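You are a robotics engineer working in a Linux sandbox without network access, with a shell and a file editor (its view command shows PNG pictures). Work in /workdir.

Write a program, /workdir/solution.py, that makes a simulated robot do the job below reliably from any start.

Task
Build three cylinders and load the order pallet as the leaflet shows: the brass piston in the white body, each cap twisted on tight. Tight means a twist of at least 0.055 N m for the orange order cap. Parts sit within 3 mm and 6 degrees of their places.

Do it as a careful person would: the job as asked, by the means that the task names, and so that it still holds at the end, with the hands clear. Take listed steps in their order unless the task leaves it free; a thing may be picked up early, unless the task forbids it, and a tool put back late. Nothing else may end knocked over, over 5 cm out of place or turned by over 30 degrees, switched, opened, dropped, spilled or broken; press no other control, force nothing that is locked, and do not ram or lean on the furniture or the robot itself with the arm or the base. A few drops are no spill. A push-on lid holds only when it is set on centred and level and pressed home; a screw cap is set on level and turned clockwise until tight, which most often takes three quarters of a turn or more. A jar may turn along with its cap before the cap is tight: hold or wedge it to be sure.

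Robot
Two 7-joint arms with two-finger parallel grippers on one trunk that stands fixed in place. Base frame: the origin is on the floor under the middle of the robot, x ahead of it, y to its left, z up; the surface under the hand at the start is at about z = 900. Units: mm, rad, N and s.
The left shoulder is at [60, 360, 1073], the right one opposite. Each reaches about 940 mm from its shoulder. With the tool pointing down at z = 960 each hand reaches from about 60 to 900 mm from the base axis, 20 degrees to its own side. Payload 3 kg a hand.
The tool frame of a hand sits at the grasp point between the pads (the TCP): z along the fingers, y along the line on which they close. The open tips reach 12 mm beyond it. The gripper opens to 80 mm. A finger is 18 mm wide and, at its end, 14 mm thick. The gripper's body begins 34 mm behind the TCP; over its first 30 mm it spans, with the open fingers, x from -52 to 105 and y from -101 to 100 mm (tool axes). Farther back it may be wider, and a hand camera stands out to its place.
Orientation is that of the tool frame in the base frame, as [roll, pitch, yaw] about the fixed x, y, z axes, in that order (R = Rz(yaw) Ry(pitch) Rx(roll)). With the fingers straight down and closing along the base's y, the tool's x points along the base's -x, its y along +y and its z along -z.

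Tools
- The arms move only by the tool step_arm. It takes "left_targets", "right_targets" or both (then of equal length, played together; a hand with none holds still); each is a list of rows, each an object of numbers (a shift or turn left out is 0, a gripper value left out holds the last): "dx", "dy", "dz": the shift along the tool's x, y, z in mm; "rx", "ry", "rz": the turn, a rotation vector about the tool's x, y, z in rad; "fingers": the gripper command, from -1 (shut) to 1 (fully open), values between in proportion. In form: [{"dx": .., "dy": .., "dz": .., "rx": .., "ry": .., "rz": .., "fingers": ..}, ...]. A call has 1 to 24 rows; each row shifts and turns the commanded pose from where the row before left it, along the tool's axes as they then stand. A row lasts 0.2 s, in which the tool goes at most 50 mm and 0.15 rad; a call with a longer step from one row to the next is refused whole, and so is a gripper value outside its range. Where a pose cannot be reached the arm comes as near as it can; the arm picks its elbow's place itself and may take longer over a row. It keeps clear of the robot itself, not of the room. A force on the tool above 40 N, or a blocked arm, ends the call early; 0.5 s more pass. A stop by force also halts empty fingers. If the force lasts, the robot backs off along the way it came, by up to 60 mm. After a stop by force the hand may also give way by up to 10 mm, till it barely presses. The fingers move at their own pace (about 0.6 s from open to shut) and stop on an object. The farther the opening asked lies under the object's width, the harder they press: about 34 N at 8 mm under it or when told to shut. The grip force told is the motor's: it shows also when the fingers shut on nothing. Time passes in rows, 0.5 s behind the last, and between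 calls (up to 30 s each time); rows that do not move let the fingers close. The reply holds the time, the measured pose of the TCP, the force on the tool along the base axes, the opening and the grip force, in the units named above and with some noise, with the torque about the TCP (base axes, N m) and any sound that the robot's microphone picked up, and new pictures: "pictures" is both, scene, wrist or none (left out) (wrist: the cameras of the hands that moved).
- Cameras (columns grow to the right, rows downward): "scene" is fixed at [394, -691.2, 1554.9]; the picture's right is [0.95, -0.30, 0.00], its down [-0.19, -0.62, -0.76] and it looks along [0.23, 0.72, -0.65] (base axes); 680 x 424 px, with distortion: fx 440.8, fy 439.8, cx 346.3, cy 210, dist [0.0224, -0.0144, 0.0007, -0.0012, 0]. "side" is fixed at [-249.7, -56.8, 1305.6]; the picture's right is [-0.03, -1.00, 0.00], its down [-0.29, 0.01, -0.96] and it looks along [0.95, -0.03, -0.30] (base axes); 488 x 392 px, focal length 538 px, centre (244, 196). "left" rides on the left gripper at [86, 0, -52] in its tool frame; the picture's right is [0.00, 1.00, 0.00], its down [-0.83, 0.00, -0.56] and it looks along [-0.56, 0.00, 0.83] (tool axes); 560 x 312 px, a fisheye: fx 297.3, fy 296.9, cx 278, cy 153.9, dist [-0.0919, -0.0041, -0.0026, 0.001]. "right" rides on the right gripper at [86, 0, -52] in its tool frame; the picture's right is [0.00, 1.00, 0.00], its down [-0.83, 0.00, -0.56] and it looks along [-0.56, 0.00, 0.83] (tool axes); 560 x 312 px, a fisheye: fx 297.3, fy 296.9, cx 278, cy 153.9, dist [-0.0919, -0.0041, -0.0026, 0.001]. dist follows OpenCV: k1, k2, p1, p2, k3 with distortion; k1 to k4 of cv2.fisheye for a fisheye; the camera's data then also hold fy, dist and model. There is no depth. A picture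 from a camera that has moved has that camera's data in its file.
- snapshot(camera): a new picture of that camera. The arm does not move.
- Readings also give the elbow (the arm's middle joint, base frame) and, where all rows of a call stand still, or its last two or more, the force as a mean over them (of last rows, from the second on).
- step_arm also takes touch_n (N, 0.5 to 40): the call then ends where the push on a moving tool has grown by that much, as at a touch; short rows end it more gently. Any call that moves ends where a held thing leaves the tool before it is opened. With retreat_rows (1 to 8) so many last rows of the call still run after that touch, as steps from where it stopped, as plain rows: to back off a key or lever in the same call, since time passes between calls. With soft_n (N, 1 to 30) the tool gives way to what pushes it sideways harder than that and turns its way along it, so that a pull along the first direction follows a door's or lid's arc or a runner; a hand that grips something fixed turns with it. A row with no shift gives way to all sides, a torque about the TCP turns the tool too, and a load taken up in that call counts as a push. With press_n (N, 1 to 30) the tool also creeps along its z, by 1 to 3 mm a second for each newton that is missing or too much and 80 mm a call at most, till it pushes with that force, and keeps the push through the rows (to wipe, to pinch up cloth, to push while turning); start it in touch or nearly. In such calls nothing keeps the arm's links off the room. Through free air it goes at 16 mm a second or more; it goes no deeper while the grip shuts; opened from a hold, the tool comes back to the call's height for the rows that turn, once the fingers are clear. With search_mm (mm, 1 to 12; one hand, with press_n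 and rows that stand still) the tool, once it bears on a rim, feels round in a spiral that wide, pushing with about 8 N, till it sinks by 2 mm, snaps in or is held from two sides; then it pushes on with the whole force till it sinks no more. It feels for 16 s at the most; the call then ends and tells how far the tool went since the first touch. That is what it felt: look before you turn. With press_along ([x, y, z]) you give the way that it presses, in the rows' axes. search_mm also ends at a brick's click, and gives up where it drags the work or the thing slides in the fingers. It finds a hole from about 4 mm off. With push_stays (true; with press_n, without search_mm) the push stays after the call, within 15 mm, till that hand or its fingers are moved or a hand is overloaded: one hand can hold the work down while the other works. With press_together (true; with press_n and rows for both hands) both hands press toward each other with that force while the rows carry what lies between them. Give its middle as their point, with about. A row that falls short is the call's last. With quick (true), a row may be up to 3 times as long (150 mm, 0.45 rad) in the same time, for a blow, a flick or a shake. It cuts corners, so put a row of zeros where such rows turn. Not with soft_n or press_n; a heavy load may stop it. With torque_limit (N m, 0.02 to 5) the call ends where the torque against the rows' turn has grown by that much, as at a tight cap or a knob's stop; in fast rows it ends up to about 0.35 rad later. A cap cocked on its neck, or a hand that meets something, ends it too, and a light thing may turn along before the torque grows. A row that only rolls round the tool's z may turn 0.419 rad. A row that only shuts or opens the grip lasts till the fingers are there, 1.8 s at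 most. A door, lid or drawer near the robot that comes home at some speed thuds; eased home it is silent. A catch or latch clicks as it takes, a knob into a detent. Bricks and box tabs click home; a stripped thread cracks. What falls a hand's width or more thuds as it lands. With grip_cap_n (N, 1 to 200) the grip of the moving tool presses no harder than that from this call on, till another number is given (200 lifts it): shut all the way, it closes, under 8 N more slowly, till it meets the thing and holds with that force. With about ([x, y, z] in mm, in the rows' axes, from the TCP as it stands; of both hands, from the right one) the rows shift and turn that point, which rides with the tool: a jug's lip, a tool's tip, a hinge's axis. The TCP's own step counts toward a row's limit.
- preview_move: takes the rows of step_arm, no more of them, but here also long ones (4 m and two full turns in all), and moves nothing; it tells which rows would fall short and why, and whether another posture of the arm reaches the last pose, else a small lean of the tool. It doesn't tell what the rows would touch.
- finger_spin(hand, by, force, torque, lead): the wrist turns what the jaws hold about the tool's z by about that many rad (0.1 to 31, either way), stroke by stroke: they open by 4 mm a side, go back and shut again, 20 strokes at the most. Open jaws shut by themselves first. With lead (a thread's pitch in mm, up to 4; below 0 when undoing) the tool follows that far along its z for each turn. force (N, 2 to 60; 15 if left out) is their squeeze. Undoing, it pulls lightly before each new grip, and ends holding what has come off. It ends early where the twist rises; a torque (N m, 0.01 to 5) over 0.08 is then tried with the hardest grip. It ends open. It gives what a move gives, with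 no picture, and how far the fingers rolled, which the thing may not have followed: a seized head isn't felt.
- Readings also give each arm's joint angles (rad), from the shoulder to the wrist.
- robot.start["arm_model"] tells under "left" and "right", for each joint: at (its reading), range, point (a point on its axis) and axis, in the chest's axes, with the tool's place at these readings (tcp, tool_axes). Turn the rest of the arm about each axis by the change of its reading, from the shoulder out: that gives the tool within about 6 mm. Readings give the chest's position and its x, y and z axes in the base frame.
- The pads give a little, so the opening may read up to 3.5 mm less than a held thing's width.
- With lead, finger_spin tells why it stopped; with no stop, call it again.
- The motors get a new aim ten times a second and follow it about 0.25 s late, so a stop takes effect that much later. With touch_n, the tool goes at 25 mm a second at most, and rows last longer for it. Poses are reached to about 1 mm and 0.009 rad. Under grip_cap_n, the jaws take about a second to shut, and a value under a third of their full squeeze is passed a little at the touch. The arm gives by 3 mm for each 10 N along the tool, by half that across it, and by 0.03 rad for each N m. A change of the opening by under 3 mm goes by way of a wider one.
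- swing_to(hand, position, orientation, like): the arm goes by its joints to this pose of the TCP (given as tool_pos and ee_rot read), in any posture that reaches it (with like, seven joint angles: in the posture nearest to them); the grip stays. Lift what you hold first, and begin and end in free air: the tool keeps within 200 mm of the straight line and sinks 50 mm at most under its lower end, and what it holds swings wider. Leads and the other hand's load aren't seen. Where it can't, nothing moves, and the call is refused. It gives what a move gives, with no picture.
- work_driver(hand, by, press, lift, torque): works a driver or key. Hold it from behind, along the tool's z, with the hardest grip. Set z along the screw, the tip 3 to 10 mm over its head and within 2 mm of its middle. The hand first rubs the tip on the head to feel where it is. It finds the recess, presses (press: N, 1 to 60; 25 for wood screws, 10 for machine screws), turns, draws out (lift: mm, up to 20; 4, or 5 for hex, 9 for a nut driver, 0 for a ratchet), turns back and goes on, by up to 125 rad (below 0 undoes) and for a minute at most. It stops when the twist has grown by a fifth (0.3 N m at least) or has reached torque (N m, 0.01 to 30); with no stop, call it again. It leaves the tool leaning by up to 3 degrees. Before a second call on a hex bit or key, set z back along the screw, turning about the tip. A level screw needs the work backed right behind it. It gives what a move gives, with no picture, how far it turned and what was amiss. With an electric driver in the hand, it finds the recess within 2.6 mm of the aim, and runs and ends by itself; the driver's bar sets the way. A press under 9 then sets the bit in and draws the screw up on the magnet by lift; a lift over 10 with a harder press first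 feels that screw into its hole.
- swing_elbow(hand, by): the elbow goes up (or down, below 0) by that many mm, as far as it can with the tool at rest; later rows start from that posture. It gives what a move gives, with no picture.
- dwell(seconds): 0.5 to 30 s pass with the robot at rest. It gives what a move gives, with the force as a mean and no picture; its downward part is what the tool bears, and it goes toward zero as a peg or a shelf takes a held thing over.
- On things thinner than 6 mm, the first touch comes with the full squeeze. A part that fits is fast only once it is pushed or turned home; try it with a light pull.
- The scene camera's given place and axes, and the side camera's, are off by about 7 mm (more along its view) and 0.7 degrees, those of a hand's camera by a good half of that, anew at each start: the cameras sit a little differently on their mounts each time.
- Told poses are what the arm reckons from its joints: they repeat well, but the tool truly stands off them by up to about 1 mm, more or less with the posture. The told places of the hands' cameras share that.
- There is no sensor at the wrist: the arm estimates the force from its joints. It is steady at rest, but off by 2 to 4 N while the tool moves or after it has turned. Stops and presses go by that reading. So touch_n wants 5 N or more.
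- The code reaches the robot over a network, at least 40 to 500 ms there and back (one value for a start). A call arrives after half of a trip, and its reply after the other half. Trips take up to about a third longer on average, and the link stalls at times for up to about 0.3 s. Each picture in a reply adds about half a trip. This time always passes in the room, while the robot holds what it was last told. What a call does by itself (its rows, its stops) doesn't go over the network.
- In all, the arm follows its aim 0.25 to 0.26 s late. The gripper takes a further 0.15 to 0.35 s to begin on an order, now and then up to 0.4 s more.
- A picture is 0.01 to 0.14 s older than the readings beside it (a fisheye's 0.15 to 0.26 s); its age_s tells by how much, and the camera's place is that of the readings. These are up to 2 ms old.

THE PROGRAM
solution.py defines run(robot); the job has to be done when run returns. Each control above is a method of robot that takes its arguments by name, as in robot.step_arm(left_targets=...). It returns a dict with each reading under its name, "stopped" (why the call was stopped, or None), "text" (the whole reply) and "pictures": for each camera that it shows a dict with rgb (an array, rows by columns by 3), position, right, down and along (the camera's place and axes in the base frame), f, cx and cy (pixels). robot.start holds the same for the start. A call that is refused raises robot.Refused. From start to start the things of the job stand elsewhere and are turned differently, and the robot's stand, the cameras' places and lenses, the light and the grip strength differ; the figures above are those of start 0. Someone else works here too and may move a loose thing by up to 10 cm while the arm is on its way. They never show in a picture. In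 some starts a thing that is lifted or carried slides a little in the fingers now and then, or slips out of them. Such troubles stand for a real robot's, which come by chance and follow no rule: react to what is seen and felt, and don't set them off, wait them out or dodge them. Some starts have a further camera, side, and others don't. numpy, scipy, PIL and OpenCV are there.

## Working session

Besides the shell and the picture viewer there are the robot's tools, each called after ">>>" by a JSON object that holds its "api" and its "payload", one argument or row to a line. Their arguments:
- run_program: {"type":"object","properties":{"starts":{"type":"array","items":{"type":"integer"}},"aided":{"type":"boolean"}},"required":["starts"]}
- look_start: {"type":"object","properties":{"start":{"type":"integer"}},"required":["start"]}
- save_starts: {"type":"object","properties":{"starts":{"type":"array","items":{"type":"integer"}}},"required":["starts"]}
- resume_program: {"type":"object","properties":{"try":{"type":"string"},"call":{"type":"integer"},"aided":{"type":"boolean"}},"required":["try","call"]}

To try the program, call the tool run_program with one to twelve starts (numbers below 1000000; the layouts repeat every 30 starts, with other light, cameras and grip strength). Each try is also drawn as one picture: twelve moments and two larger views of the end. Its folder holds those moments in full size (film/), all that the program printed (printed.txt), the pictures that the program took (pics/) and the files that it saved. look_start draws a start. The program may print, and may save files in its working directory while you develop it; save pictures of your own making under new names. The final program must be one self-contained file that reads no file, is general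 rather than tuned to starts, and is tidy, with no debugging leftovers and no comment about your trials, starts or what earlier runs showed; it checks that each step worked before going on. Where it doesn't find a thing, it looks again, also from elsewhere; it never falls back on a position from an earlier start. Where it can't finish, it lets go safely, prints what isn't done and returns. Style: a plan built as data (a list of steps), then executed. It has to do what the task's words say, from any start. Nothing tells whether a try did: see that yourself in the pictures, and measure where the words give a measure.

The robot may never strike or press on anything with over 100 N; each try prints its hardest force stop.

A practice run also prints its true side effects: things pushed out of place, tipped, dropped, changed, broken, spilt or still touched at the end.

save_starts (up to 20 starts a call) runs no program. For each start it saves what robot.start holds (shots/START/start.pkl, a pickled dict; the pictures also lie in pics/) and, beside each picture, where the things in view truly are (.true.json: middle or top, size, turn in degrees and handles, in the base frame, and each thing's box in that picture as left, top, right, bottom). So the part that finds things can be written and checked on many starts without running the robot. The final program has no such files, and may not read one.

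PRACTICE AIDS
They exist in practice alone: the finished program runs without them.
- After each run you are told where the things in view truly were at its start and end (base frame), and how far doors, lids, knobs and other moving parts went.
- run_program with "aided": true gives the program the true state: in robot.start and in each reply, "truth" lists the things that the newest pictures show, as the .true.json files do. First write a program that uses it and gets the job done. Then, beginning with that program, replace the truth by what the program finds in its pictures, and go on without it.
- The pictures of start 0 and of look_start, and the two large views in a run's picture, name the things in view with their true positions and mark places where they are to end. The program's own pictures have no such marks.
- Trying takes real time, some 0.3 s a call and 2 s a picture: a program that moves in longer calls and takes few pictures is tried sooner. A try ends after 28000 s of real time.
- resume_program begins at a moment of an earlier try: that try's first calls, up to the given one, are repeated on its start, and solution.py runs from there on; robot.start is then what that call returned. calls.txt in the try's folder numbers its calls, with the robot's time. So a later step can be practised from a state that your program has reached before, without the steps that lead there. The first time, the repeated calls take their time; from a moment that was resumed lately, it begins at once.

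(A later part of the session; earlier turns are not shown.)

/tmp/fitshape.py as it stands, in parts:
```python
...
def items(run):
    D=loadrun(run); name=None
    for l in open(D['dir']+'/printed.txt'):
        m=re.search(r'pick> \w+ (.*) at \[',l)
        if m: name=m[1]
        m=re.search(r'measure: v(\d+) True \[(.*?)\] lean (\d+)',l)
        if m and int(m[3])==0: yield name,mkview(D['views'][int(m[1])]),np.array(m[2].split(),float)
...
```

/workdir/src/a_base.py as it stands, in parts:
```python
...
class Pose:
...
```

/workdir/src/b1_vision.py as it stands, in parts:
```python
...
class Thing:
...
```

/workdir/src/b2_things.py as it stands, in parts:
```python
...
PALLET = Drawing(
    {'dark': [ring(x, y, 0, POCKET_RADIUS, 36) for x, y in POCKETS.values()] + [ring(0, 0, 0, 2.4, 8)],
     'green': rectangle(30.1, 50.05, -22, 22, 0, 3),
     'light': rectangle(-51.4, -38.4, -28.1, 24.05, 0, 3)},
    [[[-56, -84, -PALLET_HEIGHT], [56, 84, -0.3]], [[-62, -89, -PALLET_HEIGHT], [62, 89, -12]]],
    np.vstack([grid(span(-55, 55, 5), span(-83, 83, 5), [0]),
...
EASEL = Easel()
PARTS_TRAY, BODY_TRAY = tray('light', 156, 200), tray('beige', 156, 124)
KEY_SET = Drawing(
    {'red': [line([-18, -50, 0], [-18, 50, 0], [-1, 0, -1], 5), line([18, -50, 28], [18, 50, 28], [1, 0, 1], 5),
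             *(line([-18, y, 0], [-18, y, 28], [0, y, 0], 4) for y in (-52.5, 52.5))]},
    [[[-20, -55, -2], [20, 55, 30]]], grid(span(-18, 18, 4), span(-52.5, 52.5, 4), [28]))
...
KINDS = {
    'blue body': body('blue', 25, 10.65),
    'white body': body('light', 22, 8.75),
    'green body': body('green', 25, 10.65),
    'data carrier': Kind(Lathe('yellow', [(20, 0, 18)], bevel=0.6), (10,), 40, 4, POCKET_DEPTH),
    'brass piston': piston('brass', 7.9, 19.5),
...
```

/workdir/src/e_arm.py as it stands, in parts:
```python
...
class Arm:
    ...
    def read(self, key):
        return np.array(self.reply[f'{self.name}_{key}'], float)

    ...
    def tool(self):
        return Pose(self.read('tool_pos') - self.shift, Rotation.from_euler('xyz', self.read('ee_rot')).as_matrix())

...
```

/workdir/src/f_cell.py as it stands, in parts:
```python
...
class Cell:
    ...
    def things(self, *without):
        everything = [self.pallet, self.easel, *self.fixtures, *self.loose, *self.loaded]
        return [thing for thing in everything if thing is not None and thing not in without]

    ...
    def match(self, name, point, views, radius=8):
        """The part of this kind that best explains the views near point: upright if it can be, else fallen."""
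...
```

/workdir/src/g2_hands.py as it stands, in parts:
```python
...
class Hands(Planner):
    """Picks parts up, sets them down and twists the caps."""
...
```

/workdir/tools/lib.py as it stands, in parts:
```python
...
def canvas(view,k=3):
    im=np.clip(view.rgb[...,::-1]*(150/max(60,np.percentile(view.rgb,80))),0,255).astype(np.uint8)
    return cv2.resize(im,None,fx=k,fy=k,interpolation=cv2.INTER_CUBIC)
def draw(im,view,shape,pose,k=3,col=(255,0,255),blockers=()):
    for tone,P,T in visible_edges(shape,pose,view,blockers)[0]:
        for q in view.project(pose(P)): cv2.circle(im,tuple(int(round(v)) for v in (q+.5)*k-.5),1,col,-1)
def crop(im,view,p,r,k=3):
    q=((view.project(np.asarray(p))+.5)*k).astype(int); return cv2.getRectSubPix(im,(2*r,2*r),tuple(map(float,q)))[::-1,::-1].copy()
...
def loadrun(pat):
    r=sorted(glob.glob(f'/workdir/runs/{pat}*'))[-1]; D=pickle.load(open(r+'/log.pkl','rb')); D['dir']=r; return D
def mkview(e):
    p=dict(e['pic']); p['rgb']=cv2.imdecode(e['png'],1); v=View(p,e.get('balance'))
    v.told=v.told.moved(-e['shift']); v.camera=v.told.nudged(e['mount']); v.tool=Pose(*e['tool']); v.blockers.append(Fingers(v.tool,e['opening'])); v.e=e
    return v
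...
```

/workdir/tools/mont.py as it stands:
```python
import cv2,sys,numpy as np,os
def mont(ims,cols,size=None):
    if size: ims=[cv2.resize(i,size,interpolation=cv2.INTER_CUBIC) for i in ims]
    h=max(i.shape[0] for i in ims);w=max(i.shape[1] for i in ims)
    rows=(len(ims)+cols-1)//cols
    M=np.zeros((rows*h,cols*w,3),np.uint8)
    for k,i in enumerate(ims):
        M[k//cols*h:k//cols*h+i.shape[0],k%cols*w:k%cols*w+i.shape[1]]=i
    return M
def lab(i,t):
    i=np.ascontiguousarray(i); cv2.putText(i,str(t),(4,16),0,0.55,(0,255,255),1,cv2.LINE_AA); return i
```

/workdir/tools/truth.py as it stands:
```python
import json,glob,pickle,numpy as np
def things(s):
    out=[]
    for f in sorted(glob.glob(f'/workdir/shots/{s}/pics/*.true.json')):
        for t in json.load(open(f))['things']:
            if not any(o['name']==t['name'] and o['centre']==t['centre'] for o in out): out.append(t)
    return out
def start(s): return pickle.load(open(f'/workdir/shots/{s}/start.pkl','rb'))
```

>>> {"api": "run_program", "payload": {
  "starts": [2,7,8,15,16,19,26,27],
  "aided": true
}}

```text
start 2: the program ran to its end; ended at 563 s after 291 calls; force stops 0; side effects: none; picture: runs/018_start2/film.png
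truly, at the start (base frame, mm): green order body middle [476.0, 767.0, 912.0], turned 123.0 degrees; red order piston middle [477.0, 232.0, 910.0], turned 152.0 degrees; black order spring middle [263.0, 383.0, 907.0], turned 97.0 degrees; white order body middle [326.0, 760.0, 911.0], turned -103.0 degrees; brass order piston middle [435.0, 187.0, 914.0], turned -102.0 degrees; black order spring middle [473.0, 301.0, 907.0], turned 166.0 degrees; blue order body middle [401.0, 640.0, 916.0], turned 164.0 degrees; red order piston middle [265.0, 466.0, 910.0], turned 158.0 degrees; black order spring middle [262.0, 317.0, 907.0], turned 153.0 degrees; data carrier middle [328.0, 665.0, 913.0], turned -90.0 degrees; orange order cap middle [322.0, 326.0, 908.0], turned 90.0 degrees; orange order cap middle [347.0, 263.0, 908.0], turned 4.0 degrees; orange order cap middle [537.0, 215.0, 904.0], turned 125.0 degrees; order pallet middle [358.0, 466.0, 920.0], turned -180.0 degrees; hex key set middle [475.0, 520.0, 914.0], turned -90.0 degrees; order body tray middle [368.0, 634.0, 904.0], turned -90.0 degrees
truly, at the end (base frame, mm): green order body middle [392.0, 524.0, 947.0], turned 138.0 degrees; red order piston middle [326.0, 409.0, 948.0], turned 170.0 degrees; black order spring middle [263.0, 383.0, 907.0], turned 97.0 degrees; white order body middle [392.0, 410.0, 946.0], turned -120.0 degrees; brass order piston middle [393.0, 411.0, 948.0], turned -119.0 degrees; black order spring middle [326.0, 408.0, 949.0], turned -35.0 degrees; blue order body middle [327.0, 410.0, 947.0], turned 143.0 degrees; red order piston middle [392.0, 524.0, 948.0], turned 174.0 degrees; data carrier middle [325.0, 524.0, 944.0], turned -90.0 degrees; orange order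 cap middle [322.0, 326.0, 908.0], turned 90.0 degrees; orange order cap middle [327.0, 410.0, 960.0], turned -53.0 degrees; orange order cap middle [392.0, 410.0, 957.0], turned -167.0 degrees; order pallet middle [359.0, 467.0, 920.0], turned -180.0 degrees; order leaflet middle [623.0, 503.0, 1033.0], turned -81.0 degrees; hex key set middle [475.0, 520.0, 914.0], turned -90.0 degrees; order parts tray middle [368.0, 260.0, 904.0], turned -90.0 degrees

start 7: the program ran to its end; ended at 500 s after 257 calls; force stops 0; side effects: none; picture: runs/018_start7/film.png
truly, at the start (base frame, mm): green order body middle [728.0, 52.0, 916.0], turned -135.0 degrees; red order piston middle [596.0, -380.0, 910.0], turned 164.0 degrees; black order spring middle [654.0, 72.0, 907.0], turned -71.0 degrees; white order body middle [802.0, 173.0, 911.0], turned -103.0 degrees; brass order piston middle [663.0, -187.0, 910.0], turned -171.0 degrees; black order spring middle [445.0, -138.0, 907.0], turned 45.0 degrees; blue order body middle [706.0, 113.0, 912.0], turned 149.0 degrees; red order piston middle [373.0, -209.0, 910.0], turned 47.0 degrees; black order spring middle [593.0, 1.0, 907.0], turned -122.0 degrees; data carrier middle [936.0, 83.0, 909.0], turned 126.0 degrees; orange order cap middle [561.0, -161.0, 908.0], turned -12.0 degrees; orange order cap middle [482.0, -185.0, 908.0], turned 45.0 degrees; orange order cap middle [523.0, -249.0, 908.0], turned 80.0 degrees; order parts tray middle [515.0, -218.0, 904.0], turned -135.0 degrees; order leaflet middle [847.0, -209.0, 1033.0], turned -136.0 degrees; order pallet middle [653.0, -65.0, 920.0], turned 135.0 degrees
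truly, at the end (base frame, mm): green order body middle [722.0, -45.0, 947.0], turned -92.0 degrees; red order piston middle [721.0, -45.0, 948.0], turned -46.0 degrees; black order spring middle [640.0, -125.0, 949.0], turned -80.0 degrees; white order body middle [640.0, -126.0, 946.0], turned -83.0 degrees; brass order piston middle [640.0, -126.0, 948.0], turned -179.0 degrees; black order spring middle [721.0, -45.0, 949.0], turned 43.0 degrees; blue order body middle [594.0, -80.0, 947.0], turned 153.0 degrees; red order piston middle [594.0, -80.0, 948.0], turned 63.0 degrees; black order spring middle [595.0, -81.0, 949.0], turned -113.0 degrees; data carrier middle [675.0, 1.0, 944.0], turned -134.0 degrees; orange order cap middle [640.0, -126.0, 957.0], turned -120.0 degrees; orange order cap middle [722.0, -45.0, 960.0], turned 6.0 degrees; orange order cap middle [594.0, -80.0, 960.0], turned 34.0 degrees; order parts tray middle [516.0, -224.0, 904.0], turned -136.0 degrees

start 8: the program ran to its end; ended at 867 s after 382 calls; force stops 0; side effects: none; picture: runs/018_start8/film.png
truly, at the start (base frame, mm): green order body middle [378.0, 501.0, 916.0], turned -90.0 degrees; red order piston middle [315.0, 395.0, 910.0], turned -73.0 degrees; black order spring middle [358.0, 222.0, 911.0], turned 34.0 degrees; white order body middle [497.0, 642.0, 911.0], turned 105.0 degrees; brass order piston middle [539.0, 111.0, 910.0], turned 24.0 degrees; black order spring middle [658.0, 116.0, 907.0], turned 14.0 degrees; blue order body middle [458.0, 501.0, 916.0], turned -10.0 degrees; red order piston middle [512.0, 335.0, 910.0], turned -8.0 degrees; black order spring middle [331.0, 165.0, 907.0], turned 137.0 degrees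; data carrier middle [410.0, 690.0, 909.0], turned 43.0 degrees; orange order cap middle [444.0, 130.0, 908.0], turned 124.0 degrees; orange order cap middle [503.0, 276.0, 906.0], turned 176.0 degrees; orange order cap middle [369.0, 112.0, 908.0], turned 39.0 degrees; order parts tray middle [418.0, 160.0, 904.0], turned -90.0 degrees; order pallet middle [408.0, 366.0, 920.0], turned -180.0 degrees; order body tray middle [418.0, 534.0, 904.0], turned -90.0 degrees
truly, at the end (base frame, mm): green order body middle [469.0, 420.0, 947.0], turned -134.0 degrees; red order piston middle [468.0, 420.0, 948.0], turned -176.0 degrees; black order spring middle [453.0, 308.0, 949.0], turned -98.0 degrees; white order body middle [453.0, 307.0, 946.0], turned -108.0 degrees; brass order piston middle [453.0, 307.0, 948.0], turned -65.0 degrees; black order spring middle [387.0, 317.0, 949.0], turned -61.0 degrees; blue order body middle [387.0, 316.0, 947.0], turned 157.0 degrees; red order piston middle [387.0, 317.0, 948.0], turned -147.0 degrees; black order spring middle [467.0, 420.0, 949.0], turned 45.0 degrees; data carrier middle [404.0, 429.0, 944.0], turned 43.0 degrees; orange order cap middle [387.0, 316.0, 960.0], turned -60.0 degrees; orange order cap middle [469.0, 420.0, 960.0], turned 58.0 degrees; orange order cap middle [453.0, 307.0, 957.0], turned -101.0 degrees; order pallet middle [428.0, 368.0, 920.0], turned 172.0 degrees; hex key set middle [525.0, 420.0, 914.0], turned -90.0 degrees; order body tray middle [418.0, 534.0, 904.0], turned -90.0 degrees

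start 15: the program ran to its end; ended at 917 s after 386 calls; force stops 0; side effects: none; picture: runs/018_start15/film.png
truly, at the start (base frame, mm): green order body middle [751.0, 118.0, 912.0], turned -54.0 degrees; red order piston middle [568.0, -26.0, 910.0], turned -65.0 degrees; black order spring middle [470.0, -439.0, 907.0], turned -68.0 degrees; white order body middle [853.0, 13.0, 911.0], turned 129.0 degrees; brass order piston middle [528.0, -427.0, 910.0], turned 12.0 degrees; black order spring middle [431.0, -154.0, 907.0], turned -139.0 degrees; blue order body middle [738.0, -41.0, 916.0], turned 109.0 degrees; red order piston middle [316.0, -275.0, 910.0], turned 128.0 degrees; black order spring middle [433.0, -252.0, 911.0], turned 170.0 degrees; data carrier middle [702.0, 26.0, 913.0], turned -135.0 degrees; orange order cap middle [458.0, -209.0, 908.0], turned 45.0 degrees; orange order cap middle [377.0, -222.0, 906.0], turned -59.0 degrees; orange order cap middle [365.0, -303.0, 908.0], turned 45.0 degrees; order leaflet middle [771.0, -276.0, 1033.0], turned -135.0 degrees; order body tray middle [709.0, -24.0, 904.0], turned -135.0 degrees; order parts tray middle [444.0, -288.0, 904.0], turned -135.0 degrees
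truly, at the end (base frame, mm): green order body middle [650.0, -133.0, 947.0], turned -92.0 degrees; red order piston middle [524.0, -168.0, 948.0], turned -100.0 degrees; black order spring middle [648.0, -133.0, 949.0], turned -102.0 degrees; white order body middle [571.0, -215.0, 946.0], turned -42.0 degrees; brass order piston middle [571.0, -214.0, 948.0], turned 111.0 degrees; black order spring middle [524.0, -168.0, 949.0], turned -177.0 degrees; blue order body middle [523.0, -168.0, 947.0], turned 68.0 degrees; red order piston middle [649.0, -133.0, 948.0], turned 103.0 degrees; black order spring middle [571.0, -214.0, 949.0], turned 164.0 degrees; data carrier middle [604.0, -87.0, 944.0], turned -135.0 degrees; orange order cap middle [571.0, -215.0, 957.0], turned -90.0 degrees; orange order cap middle [523.0, -168.0, 960.0], turned -9.0 degrees; orange order cap middle [650.0, -133.0, 960.0], turned -52.0 degrees; order parts tray middle [444.0, -288.0, 904.0], turned -135.0 degrees; order pallet middle [587.0, -151.0, 920.0], turned 136.0 degrees

start 16: the program ran to its end; ended at 585 s after 291 calls; force stops 0; side effects: none; picture: runs/018_start16/film.png
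truly, at the start (base frame, mm): green order body middle [464.0, 673.0, 912.0], turned 94.0 degrees; red order piston middle [473.0, 94.0, 914.0], turned -102.0 degrees; black order spring middle [500.0, 305.0, 907.0], turned 39.0 degrees; white order body middle [426.0, 503.0, 915.0], turned 101.0 degrees; brass order piston middle [438.0, 241.0, 914.0], turned -21.0 degrees; black order spring middle [369.0, 174.0, 911.0], turned -75.0 degrees; blue order body middle [350.0, 635.0, 912.0], turned 2.0 degrees; red order piston middle [315.0, 273.0, 910.0], turned 21.0 degrees; black order spring middle [520.0, 240.0, 908.0], turned -91.0 degrees; data carrier middle [378.0, 565.0, 913.0], turned -90.0 degrees; orange order cap middle [372.0, 226.0, 908.0], turned 90.0 degrees; orange order cap middle [551.0, 130.0, 904.0], turned 173.0 degrees; orange order cap middle [372.0, 94.0, 908.0], turned 90.0 degrees; order parts tray middle [418.0, 160.0, 904.0], turned -90.0 degrees; order body tray middle [418.0, 534.0, 904.0], turned -90.0 degrees; order pallet middle [408.0, 366.0, 920.0], turned -180.0 degrees
truly, at the end (base frame, mm): green order body middle [446.0, 428.0, 947.0], turned 45.0 degrees; red order piston middle [378.0, 314.0, 948.0], turned -111.0 degrees; black order spring middle [378.0, 315.0, 949.0], turned 48.0 degrees; white order body middle [444.0, 313.0, 946.0], turned -1.0 degrees; brass order piston middle [444.0, 313.0, 948.0], turned 1.0 degrees; black order spring middle [443.0, 313.0, 949.0], turned -101.0 degrees; blue order body middle [379.0, 314.0, 947.0], turned 47.0 degrees; black order spring middle [447.0, 430.0, 949.0], turned -170.0 degrees; data carrier middle [380.0, 428.0, 944.0], turned -90.0 degrees; orange order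 cap middle [446.0, 428.0, 960.0], turned -26.0 degrees; orange order cap middle [379.0, 314.0, 960.0], turned -146.0 degrees; orange order cap middle [444.0, 313.0, 957.0], turned 29.0 degrees; order pallet middle [412.0, 371.0, 920.0], turned 179.0 degrees; hex key set middle [525.0, 420.0, 914.0], turned -90.0 degrees; order leaflet middle [648.0, 391.0, 1033.0], turned -89.0 degrees; order body tray middle [418.0, 534.0, 904.0], turned -90.0 degrees

start 19: the program ran to its end; ended at 719 s after 317 calls; force stops 0; side effects: none; picture: runs/018_start19/film.png
truly, at the start (base frame, mm): green order body middle [622.0, 16.0, 916.0], turned -135.0 degrees; red order piston middle [300.0, -224.0, 910.0], turned 0.0 degrees; black order spring middle [397.0, -267.0, 911.0], turned -49.0 degrees; white order body middle [703.0, -24.0, 915.0], turned -100.0 degrees; brass order piston middle [451.0, -404.0, 910.0], turned 99.0 degrees; black order spring middle [462.0, -347.0, 907.0], turned 101.0 degrees; blue order body middle [822.0, 90.0, 912.0], turned -149.0 degrees; red order piston middle [494.0, -426.0, 910.0], turned -100.0 degrees; black order spring middle [602.0, -197.0, 907.0], turned -79.0 degrees; data carrier middle [728.0, 170.0, 909.0], turned 33.0 degrees; orange order cap middle [423.0, -174.0, 908.0], turned 45.0 degrees; orange order cap middle [376.0, -221.0, 908.0], turned 45.0 degrees; orange order cap middle [325.0, -277.0, 908.0], turned -117.0 degrees; order leaflet middle [749.0, -242.0, 1033.0], turned -136.0 degrees; order parts tray middle [409.0, -253.0, 904.0], turned -135.0 degrees; order pallet middle [547.0, -101.0, 920.0], turned 135.0 degrees
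truly, at the end (base frame, mm): green order body middle [612.0, -83.0, 947.0], turned -180.0 degrees; red order piston middle [485.0, -117.0, 948.0], turned -13.0 degrees; black order spring middle [486.0, -117.0, 949.0], turned -62.0 degrees; white order body middle [531.0, -164.0, 946.0], turned -105.0 degrees; brass order piston middle [531.0, -165.0, 948.0], turned 95.0 degrees; black order spring middle [531.0, -164.0, 949.0], turned 97.0 degrees; blue order body middle [485.0, -118.0, 947.0], turned -159.0 degrees; red order piston middle [612.0, -82.0, 948.0], turned -55.0 degrees; black order spring middle [572.0, -194.0, 907.0], turned -78.0 degrees; data carrier middle [566.0, -37.0, 944.0], turned 17.0 degrees; orange order cap middle [433.0, -174.0, 908.0], turned 41.0 degrees; orange order cap middle [531.0, -164.0, 957.0], turned -99.0 degrees; orange order cap middle [485.0, -118.0, 960.0], turned -147.0 degrees; order parts tray middle [410.0, -252.0, 904.0], turned -138.0 degrees; order leaflet middle [749.0, -242.0, 1033.0], turned -136.0 degrees

start 26: the program ran to its end; ended at 799 s after 326 calls; force stops 1, the hardest at 40 N; side effects: none; picture: runs/018_start26/film.png
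truly, at the start (base frame, mm): green order body middle [763.0, 158.0, 916.0], turned -135.0 degrees; red order piston middle [477.0, -51.0, 910.0], turned 132.0 degrees; black order spring middle [706.0, -296.0, 907.0], turned -174.0 degrees; white order body middle [950.0, 202.0, 911.0], turned 150.0 degrees; brass order piston middle [636.0, 128.0, 910.0], turned -149.0 degrees; black order spring middle [566.0, -144.0, 911.0], turned 80.0 degrees; blue order body middle [869.0, 271.0, 912.0], turned 141.0 degrees; red order piston middle [617.0, -236.0, 910.0], turned 7.0 degrees; black order spring middle [724.0, -67.0, 907.0], turned -107.0 degrees; data carrier middle [808.0, 203.0, 913.0], turned -135.0 degrees; orange order cap middle [632.0, -84.0, 909.0], turned -63.0 degrees; orange order cap middle [518.0, -79.0, 908.0], turned 45.0 degrees; orange order cap middle [471.0, -126.0, 908.0], turned 45.0 degrees; order parts tray middle [550.0, -112.0, 904.0], turned -135.0 degrees; order pallet middle [689.0, 41.0, 920.0], turned 135.0 degrees; order leaflet middle [877.0, -100.0, 1033.0], turned -135.0 degrees
truly, at the end (base frame, mm): green order body middle [758.0, 58.0, 947.0], turned -119.0 degrees; red order piston middle [630.0, 26.0, 948.0], turned 144.0 degrees; black order spring middle [756.0, 58.0, 949.0], turned 49.0 degrees; white order body middle [676.0, -20.0, 946.0], turned -70.0 degrees; brass order piston middle [676.0, -20.0, 948.0], turned 151.0 degrees; black order spring middle [631.0, 25.0, 949.0], turned 73.0 degrees; blue order body middle [630.0, 27.0, 947.0], turned 153.0 degrees; red order piston middle [757.0, 58.0, 948.0], turned -25.0 degrees; black order spring middle [675.0, -20.0, 949.0], turned -162.0 degrees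; data carrier middle [714.0, 107.0, 944.0], turned -135.0 degrees; orange order cap middle [758.0, 58.0, 960.0], turned -134.0 degrees; orange order cap middle [630.0, 27.0, 960.0], turned 7.0 degrees; orange order cap middle [676.0, -20.0, 957.0], turned -50.0 degrees

start 27: the program ran to its end; ended at 517 s after 249 calls; force stops 0; side effects: none; picture: runs/018_start27/film.png
truly, at the start (base frame, mm): green order body middle [522.0, 600.0, 916.0], turned 68.0 degrees; red order piston middle [475.0, 149.0, 914.0], turned 21.0 degrees; black order spring middle [564.0, 386.0, 907.0], turned 25.0 degrees; white order body middle [412.0, 728.0, 911.0], turned 89.0 degrees; brass order piston middle [361.0, 143.0, 910.0], turned 154.0 degrees; black order spring middle [623.0, 176.0, 907.0], turned 17.0 degrees; blue order body middle [585.0, 696.0, 912.0], turned 179.0 degrees; red order piston middle [458.0, 270.0, 914.0], turned -59.0 degrees; black order spring middle [626.0, 134.0, 907.0], turned -37.0 degrees; data carrier middle [448.0, 598.0, 913.0], turned 175.0 degrees; orange order cap middle [373.0, 205.0, 906.0], turned 14.0 degrees; orange order cap middle [450.0, 206.0, 908.0], turned 57.0 degrees; orange order cap middle [422.0, 144.0, 908.0], turned 90.0 degrees; order parts tray middle [468.0, 210.0, 904.0], turned -90.0 degrees; order pallet middle [458.0, 416.0, 920.0], turned -180.0 degrees; order body tray middle [468.0, 584.0, 904.0], turned -90.0 degrees
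truly, at the end (base frame, mm): green order body middle [495.0, 475.0, 947.0], turned 45.0 degrees; red order piston middle [428.0, 362.0, 948.0], turned 17.0 degrees; black order spring middle [494.0, 475.0, 949.0], turned 4.0 degrees; white order body middle [494.0, 360.0, 946.0], turned 75.0 degrees; brass order piston middle [494.0, 360.0, 948.0], turned 135.0 degrees; black order spring middle [493.0, 361.0, 949.0], turned 86.0 degrees; blue order body middle [428.0, 361.0, 947.0], turned -171.0 degrees; red order piston middle [495.0, 475.0, 948.0], turned -32.0 degrees; data carrier middle [429.0, 476.0, 944.0], turned -140.0 degrees; orange order cap middle [494.0, 360.0, 957.0], turned -39.0 degrees; orange order cap middle [428.0, 361.0, 960.0], turned 1.0 degrees; orange order cap middle [495.0, 475.0, 960.0], turned 32.0 degrees; order pallet middle [461.0, 418.0, 920.0], turned 179.0 degrees; hex key set middle [575.0, 470.0, 914.0], turned -90.0 degrees; order body tray middle [468.0, 584.0, 904.0], turned -90.0 degrees; order leaflet middle [696.0, 428.0, 1033.0], turned -90.0 degrees
```

```bash
cd /workdir; cat > tools/log.sh <<'E'
#!/bin/bash
# log.sh RUN [from to]  -> printed lines with call numbers in range
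grep -v '^$' /workdir/runs/$1/printed.txt | awk -v a=${2:-0} -v b=${3:-99999} '{ if (match($0,/#[0-9]+/)) n=substr($0,RSTART+1,RLENGTH-1)+0; if (n>=a && n<=b) print }' | cut -c1-${W:-170}
E
chmod +x tools/log.sh; for s in 2 7 8 15 16 19 26 27; do echo == $s; tools/log.sh 018_start$s | grep -E 'setback|SEARCH|not done|^done|Error|stopped|put_down|seek' | grep -v 'raised\|it sank and bears again, or is held from two sides; the commanded pose is now th$' | cut -c1-130; done
```

```text
== 2
setback, load the spring (green pocket): the arm did not get there
setback, load the spring (green pocket): the arm did not get there
setback, load the spring (green pocket): the arm did not get there
setback, load the spring (green pocket): the arm did not get there
setback, load the spring (green pocket): the arm did not get there
setback, load the spring (green pocket): the arm did not get there
setback, load the spring (green pocket): the arm did not get there
setback, load the spring (green pocket): the arm did not get there
not done: load the spring (green pocket); load the cap (green pocket); tighten the cap (green pocket)
== 7
#244   put_down: [('data carrier', 0.94, 1, -163)]
done
== 8
   #98 stopped: stopped in row 8 (left hand): the held thing left the tool; the commanded pose is now the measured one
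setback, load the spring (blue pocket): stopped in row 8 (left hand): the held thing left the tool; the commanded pose is now the 
#102   seek: [('spring', 0.92, 251, -250)]
setback, load the spring (green pocket): the spring has to be gripped in another way
setback, tighten the cap (white pocket): the pallet is not where it was
setback, tighten the cap (white pocket): the pallet is not where it was
setback, load the cap (green pocket): the cap has to be gripped in another way
done
== 15
#74   SEARCH ['the left tool went since the first touch: [1.7, 0.5, -6.0]', 'stopped in row 1 (left hand): it sank and bears again
#96   SEARCH ['the left tool went since the first touch: [-2.6, -1.3, -8.6]', 'stopped in row 1 (left hand): it sank and bears aga
#143   SEARCH ['the left tool went since the first touch: [-2.8, 2.8, -11.8]', 'stopped in row 1 (left hand): it sank and bears ag
setback, load the cap (blue pocket): the cap has to be gripped in another way
setback, tighten the cap (blue pocket): the cap could not be gripped
done
== 16
#118   put_down: [('spring', 0.99, 22, -221)]
done
== 19
setback, load the spring (green pocket): the spring is not where it was seen
#141   seek: [('spring', 0.85, -9, -325)]
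setback, load the spring (green pocket): the spring is not where it was seen
#148   seek: [('spring', 0.83, -41, -65)]
setback, load the spring (green pocket): the spring is not where it was seen
#158   seek: [('spring', 0.97, -39, -59)]
setback, load the spring (green pocket): the spring is not where it was seen
#168   seek: [('spring', 0.91, -39, -59)]
setback, load the spring (green pocket): the spring is not where it was seen
#178   seek: [('spring', 0.88, -39, -68)]
setback, load the spring (green pocket): the spring is not where it was seen
#188   seek: [('spring', 0.86, -41, -60)]
setback, load the spring (green pocket): the spring is not where it was seen
#198   seek: [('spring', 0.85, 21, -57, 'L89')]
setback, load the spring (green pocket): the spring is not where it was seen
setback, load the cap (blue pocket): the cap has slipped out
#212   seek: [('cap', 0.96, -33, -269)]
setback, load the cap (blue pocket): the cap is not where it was seen
#220   seek: [('cap', 0.96, -32, -270)]
setback, load the cap (blue pocket): the cap has to be gripped in another way
setback, load the cap (blue pocket): the cap is not where it was seen
#232   seek: [('cap', 0.96, -32, -267)]
#269   put_down: [('cap', 0.21, 11, -248)]
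not done: load the spring (green pocket); load the cap (green pocket); tighten the cap (green pocket)
== 26
#67   put_down: [('white body', 0.89, 18, -251)]
   #156 stopped: stopped in row 3 (right hand): the force on the tool passed its limit at 40 N (the readings are from after the
setback, load the spring (green pocket): stopped in row 3 (right hand): the force on the tool passed its limit at 40 N (the readin
setback, load the spring (green pocket): the spring is not where it was seen
#171   seek: [('spring', 0.99, 248, -226)]
setback, load the spring (green pocket): the spring is not where it was seen
#181   seek: [('spring', 0.99, 250, -226)]
setback, load the cap (green pocket): the cap is not where it was seen
#274   seek: [('cap', 0.96, 1, -205)]
done
== 27
#127   SEARCH ['the left tool went since the first touch: [-5.4, 3.0, -7.6]', 'stopped in row 1 (left hand): it sank and bears aga
done
```

```bash
cd /workdir; tools/log.sh 018_start19 128 275 | grep -v 'measure_mouth\|twist:' | cut -c1-150 | awk 'NR<=22 || (NR>48 && NR<100)'
```

```text
#128   feel_down: short 0.7 err [-0.4   0.14] F [-0.8 -0.4 -1.6]
#129   feel_down: short -0.0 err [ 0.76 -0.19] F [0.8 0.6 1. ]
#131   place: v66 T white [530, -164] y-100 t0 z[934, 957] | brass [530, -164] y100 t0 z[937, 958] | black [530, -164] y101 t0 z[942, 956]
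#131   evidence: v66 spring 1.00
#131 t299 pick> right spring at [107.13 -30.16   0.  ] cost 4.4 h4 p-0.00 open 20
#132   measure: v67 True [ 601.66 -197.65  900.2 ] lean 0 [1.0]  T black [602, -197] y-79 t0 z[900, 914]
#133   measure: v68 True [ 601.81 -197.8   900.2 ] lean 0 [0.51]  T 
#135   feel_down: short -0.4 err [ 0.2  -0.03] F [-0.8  0.6  1.6]
#137   pick raised the spring is not where it was seen
setback, load the spring (green pocket): the spring is not where it was seen
#141   seek: [('spring', 0.85, -9, -325)]
#141 t325 pick> left spring at [ -10.   -325.29    0.  ] cost 1.0 h-95 p-0.00 open 28
#144   measure: v71 False [ 310.13 -324.5   900.2 ] lean 0 [0.11]  T 
#144   pick raised the spring is not where it was seen
setback, load the spring (green pocket): the spring is not where it was seen
#148   seek: [('spring', 0.83, -41, -65)]
#148 t345 pick> left spring at [-41.22 -65.67  59.5 ] cost 0.2 h4 p-0.00 open 28
#149   measure: v74 True [ 476.96 -114.49  959.7 ] lean 0 [0.46]  T red [484, -119] y-2 t0 z[937, 958] | black [485, -119] y-50 t0 z[942, 956] | blue 
#150   measure: v75 True [ 476.65 -114.87  959.7 ] lean 0 [0.39]  T red [484, -119] y-2 t0 z[937, 958] | black [485, -119] y-50 t0 z[942, 956] | blue 
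#152   feel_down: short 0.5 err [-0.09  0.03] F [-2.  -0.6 -0.1]
#154   pick raised the spring is not where it was seen
setback, load the spring (green pocket): the spring is not where it was seen
#194   pick raised the spring is not where it was seen
setback, load the spring (green pocket): the spring is not where it was seen
#198   seek: [('spring', 0.85, 21, -57, 'L89')]
#198 t419 pick> right spring at [ 20.53 -64.85  63.75] cost 7.4 h84 p0.30 open 28
#200   measure: v94 True [ 515.07 -167.43  963.95] lean 90 [0.36]  T white [530, -164] y-100 t0 z[934, 957] | brass [530, -164] y100 t0 z[937, 958] | 
#201   measure: v95 False [ 515.07 -167.43  963.95] lean 90 [0.27]  T white [530, -164] y-100 t0 z[934, 957] | brass [530, -164] y100 t0 z[937, 958] |
#201   pick raised the spring is not where it was seen
setback, load the spring (green pocket): the spring is not where it was seen
#201 t442 pick> left cap at [ -35.13 -282.42    3.9 ] cost 3.9 h-5 p-0.20 open 54
#203   measure: v96 True [ 324.48 -277.02  904.1 ] lean 0 [1.0]  T orange [325, -277] y-117 t0 z[904, 912]
#204   measure: v97 True [ 324.01 -277.09  904.1 ] lean 0 [0.94]  T orange [325, -277] y-117 t0 z[904, 912]
#206   feel_down: short -1.0 err [-0.19 -0.04] F [-0.5 -1.3 -0.6]
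#207   pick: w41.6 held [-0.47  0.07 14.19] ax [11.33  0.2 ] sh0.00
#208   measure_held raised the cap has slipped out
#208   place raised the cap has slipped out
setback, load the cap (blue pocket): the cap has slipped out
#212   seek: [('cap', 0.96, -33, -269)]
#212 t475 pick> left cap at [ -33.58 -269.39    3.9 ] cost 3.7 h24 p-0.00 open 54
#213   measure: v101 True [ 334.25 -267.55  904.1 ] lean 0 [1.0]  T orange [335, -267] y-143 t0 z[904, 912]
#214   measure: v102 True [ 333.15 -267.13  904.1 ] lean 0 [0.83]  T orange [335, -267] y-143 t0 z[904, 912]
#216   feel_down: short 3.3 err [-0.15 -0.19] F [ 1.3  0.2 -0.5]
#216   pick raised the cap is not where it was seen
setback, load the cap (blue pocket): the cap is not where it was seen
#220   seek: [('cap', 0.96, -32, -270)]
#220 t494 pick> left cap at [ -32.44 -270.      3.9 ] cost 3.4 h44 p-0.00 open 46
#221   measure: v105 True [ 334.07 -267.34  904.1 ] lean 0 [0.91]  T orange [335, -267] y-143 t0 z[904, 912]
#221   pick raised the cap has to be gripped in another way
setback, load the cap (blue pocket): the cap has to be gripped in another way
#224 t506 pick> left cap at [ -33.45 -267.93    3.9 ] cost 3.7 h24 p-0.00 open 54
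#225   measure: v107 True [ 335.26 -267.49  904.1 ] lean 0 [0.98]  T orange [335, -267] y-143 t0 z[904, 912]
#226   measure: v108 True [ 334.21 -267.24  904.1 ] lean 0 [0.82]  T orange [335, -267] y-143 t0 z[904, 912]
#228   feel_down: short 3.5 err [0.08 0.58] F [0.  0.7 1.2]
#228   pick raised the cap is not where it was seen
setback, load the cap (blue pocket): the cap is not where it was seen
#232   seek: [('cap', 0.96, -32, -267)]
#232 t524 pick> left cap at [ -32.87 -267.58    3.9 ] cost 3.4 h-45 p-0.00 open 46
#233   measure: v111 True [ 336.11 -266.42  904.1 ] lean 0 [0.89]  T orange [336, -266] y-143 t0 z[904, 912]
#234   measure: v112 True [ 335.86 -265.73  904.1 ] lean 0 [0.89]  T orange [336, -266] y-143 t0 z[904, 912]
#236   feel_down: short -0.4 err [-0.32 -0.81] F [-0.6  0.3  1. ]
#237   pick: w38.5 held [ 0.32  0.78 14.8 ] ax [ 0.   -0.21] sh0.00
#238   measure_held: v113 held [-0.98  1.95 14.79] ax [ 0.03 -0.25] sh0.92 free [-2.    1.97 15.6 ] w38.5
#239   feel_down: short -0.4 err [ 0.06 -0.27] F [ 2.   0.8 -0.4]
#239   measure_held: v114 held [-1.14  1.93 14.79] ax [ 0.63 -0.3 ] sh0.97 free [-1.85  1.95 15.35] w38.5
#240   feel_down: short -0.2 err [0.01 0.08] F [-2.   0.4 -0.2]
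#241   feel_down: short 1.0 err [-0.31  0.07] F [ 0.9 -0.6  1.5]
#243   place: v115 T red [484, -119] y-1 t0 z[937, 958] | black [484, -118] y-50 t0 z[942, 956] | blue [484, -118] y-147 t0 z[934, 959] | orange [484,
#243   evidence: v115 cap 0.96
#246   feel_down: short 6.9 err [-0.07 -0.46] F [-1.   1.  -0.1]
#248   feel_down: short 0.2 err [-0.33 -0.07] F [-0.6 -2.  -0.8]
#249   grip_cap: left stroke 1.9 raised 0.9 w38.5 h44 p-0.00 z 973.6
#255   eased z 971.8 F [-1.4  2.6  8.7]
```

```bash
cd /workdir; tools/log.sh 018_start15 0 75 | grep -v 'measure: \|survey'| cut -c1-150 | awk 'NR<=3 || NR>27'
```

```text
#14   feel_down: short 9.7 err [0.39 0.28] F [ 0.4  0.5 -0.5]
#15   feel_down: short 9.7 err [0.59 0.27] F [-0.2  0.2  0.1]
#27   feel_down: short 8.4 err [0.2  0.24] F [ 2.2 -1.3 -0.4]
#53   evidence: v31 blue body 0.93
#53 t151 pick> left white body at [ 87.02 296.53   0.  ] cost 4.7 h24 p0.39 open 54
#58   feel_down: short -0.1 err [0.11 0.17] F [ 0.  -0.5 -2.3]
#59   pick: w39.1 held [ 4.18 -0.16 22.  ] ax [-22.21   0.02] sh0.00
#61   measure_held: v34 held [ 4.18 -0.16 22.  ] ax [-22.21   0.02] sh0.26 free [ 4.57 -1.82 22.19] w39.1
#61   measure_mouth: v34 pallet [ 582.98 -134.74  941.7 ] -44.58 sh0.91 dz0.6 h-95 p0.39
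#62   feel_down: short -0.3 err [0.48 0.31] F [2.9 0.3 0. ]
#62   measure_held: v35 held [ 1.7  -1.3  23.05] ax [-24.65   0.02] sh0.43 free [ 1.83 -1.3  22.93] w39.1
#62   measure_mouth: v35 pallet [ 583.   -135.24  941.7 ] -44.67 sh0.83 dz0.3 h-95 p0.39
#63   feel_down: short -0.1 err [0.54 0.16] F [-1.6 -0.4 -1.7]
#64   feel_down: short 6.0 err [-2.64 -0.37] F [0.1 0.5 2. ]
#65   feel_down: short -0.1 err [-0.49 -0.09] F [-0.1 -0.4 -0.5]
#65   measure_held: v36 held [ 4.15 -1.13 21.46] ax [-26.12   0.05] sh0.46 free [ 2.33 -1.13 23.04] w39.1
#65   measure_mouth: v36 pallet [ 582.2 -135.9  941.7] -44.76 sh0.83 dz0.7 h-95 p0.43
#66   feel_down: short -0.5 err [-0.03  0.49] F [ 0.2  0.4 -0.1]
#67   feel_down: short 6.5 err [-2.57 -0.6 ] F [1.5 1.4 0.9]
#68   feel_down: short 0.1 err [ 0.49 -0.14] F [-0.8 -1.5 -0.5]
#68   measure_held: v37 held [ 2.06 -1.65 22.64] ax [-25.61   0.06] sh0.47 free [ 4.71 -1.65 20.36] w39.1
#68   measure_mouth: v37 pallet [ 582.71 -135.59  941.7 ] -44.79 sh0.85 dz0.4 h-95 p0.46
#69   feel_down: short -0.5 err [-0.44  0.27] F [ 0.7  1.2 -0.3]
#70   feel_down: short 5.9 err [-2.39 -0.43] F [ 1.2 -1.1  0.4]
#71   feel_down: short -0.9 err [0.03 0.38] F [-2.7 -1.4 -2.1]
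#71   measure_held: v38 held [ 6.   -1.45 20.01] ax [-26.73   0.11] sh0.59 free [ 3.46 -1.44 22.22] w39.1
#71   measure_mouth: v38 pallet [ 582.59 -135.93  941.7 ] -44.70 sh0.85 dz0.5 h-94 p0.44
#72   feel_down: short 0.5 err [0.32 0.16] F [0.2 1.9 2.8]
#73   feel_down: short 7.1 err [-3.4  0.1] F [ 0.   0.  -0.4]
   #74 stopped: stopped in row 1 (left hand): it sank and bears again, or is held from two sides; the commanded pose is now th
#74   SEARCH ['the left tool went since the first touch: [1.7, 0.5, -6.0]', 'stopped in row 1 (left hand): it sank and bears again, or is held from']
```

```bash
cd /workdir; cat >> tools/lib.py <<'E'
def statecell(D,st):
    c=Hands.__new__(Hands); T=lambda t:Thing(KINDS[t[0]].shape,Pose(t[1],t[2]),t[0])
    c.site=Pose(*D['site']); c.table=st['table']; c.pallet=Thing(PALLET,Pose(*st['pallet'][1:])); c.easel=Thing(EASEL,Pose(*st['easel'][1:]))
    c.fixtures=[Thing(PARTS_TRAY if a else BODY_TRAY if b else KEY_SET,Pose(p,R)) for a,b,p,R in st['fixtures']]; c.trays=[t for t in c.fixtures if t.shape is not KEY_SET]
    c.loose=[T(t) for t in st['loose']]; c.stacks={k:[T(t) for t in v] for k,v in st['stacks'].items()}; c.held=st['held'] and T(st['held']); return c
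def stateat(D,v,tag=None):
    L=[s for s in D['state'] if s['v']<=v and (tag is None or s['tag']==tag)]; return L[-1]
E
cat > tools/hov.py <<'E'
# hov.py RUN v1 v2 ... : overlay of the state on logged views
exec(open('/workdir/tools/lib.py').read())
ims=[]; k=int(os.environ.get('K',4)); R=int(os.environ.get('R',250))
for a in sys.argv[1:]:
    if 'start' in a: D=loadrun(a); continue
    i=int(a); v=mkview(D['views'][i]); st=stateat(D,i); c=statecell(D,st); im=canvas(v,k); B=[]; at=v.tool([0,0,25])
    if st['v']==i and st['tag']=='measure':
        n,p,Rm=st['part']; draw(im,v,KINDS[n].shape,Pose(p,Rm),k,(0,255,255)); at=p
    elif c.held and st['v']==i:
        H=Thing(c.held.shape,v.tool@c.held.pose); B=[H]; draw(im,v,H.shape,H.pose,k,(0,255,255))
    draw(im,v,PALLET,c.pallet.pose,k,(0,255,0),B+c.loaded)
    if st.get('pocket') and c.stacks[st['pocket']]: b=c.stacks[st['pocket']][0]; draw(im,v,b.shape,b.pose,k,(255,0,255),B+[c.pallet])
    for t in c.fixtures: draw(im,v,t.shape,t.pose,k,(255,255,0),B+[c.pallet])
    ims.append(lab(crop(im,v,at,R,k),i) if R else lab(im,i))
cv2.imwrite('/tmp/a.png',mont(ims,int(os.environ.get('N',3))))
E
python3 tools/hov.py 018_start15 34 36 38 018_start19 97 102 113; python3 - <<'E'
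exec(open('/workdir/tools/lib.py').read())
for s in (0,2,3,19): print([(t['name'],t['size'],t['foot_top_z']) for t in things(s) if 'tray' in t['name']])
E
```

```text
[('order parts tray', [200.0, 156.0, 9.0], [900.0, 909.0])]
[('order body tray', [124.0, 156.0, 9.0], [900.0, 909.0])]
[('order parts tray', [200.0, 156.0, 9.0], [900.0, 909.0]), ('order body tray', [124.0, 156.0, 9.0], [900.0, 909.0])]
[('order parts tray', [200.0, 156.0, 9.0], [900.0, 909.0])]
```

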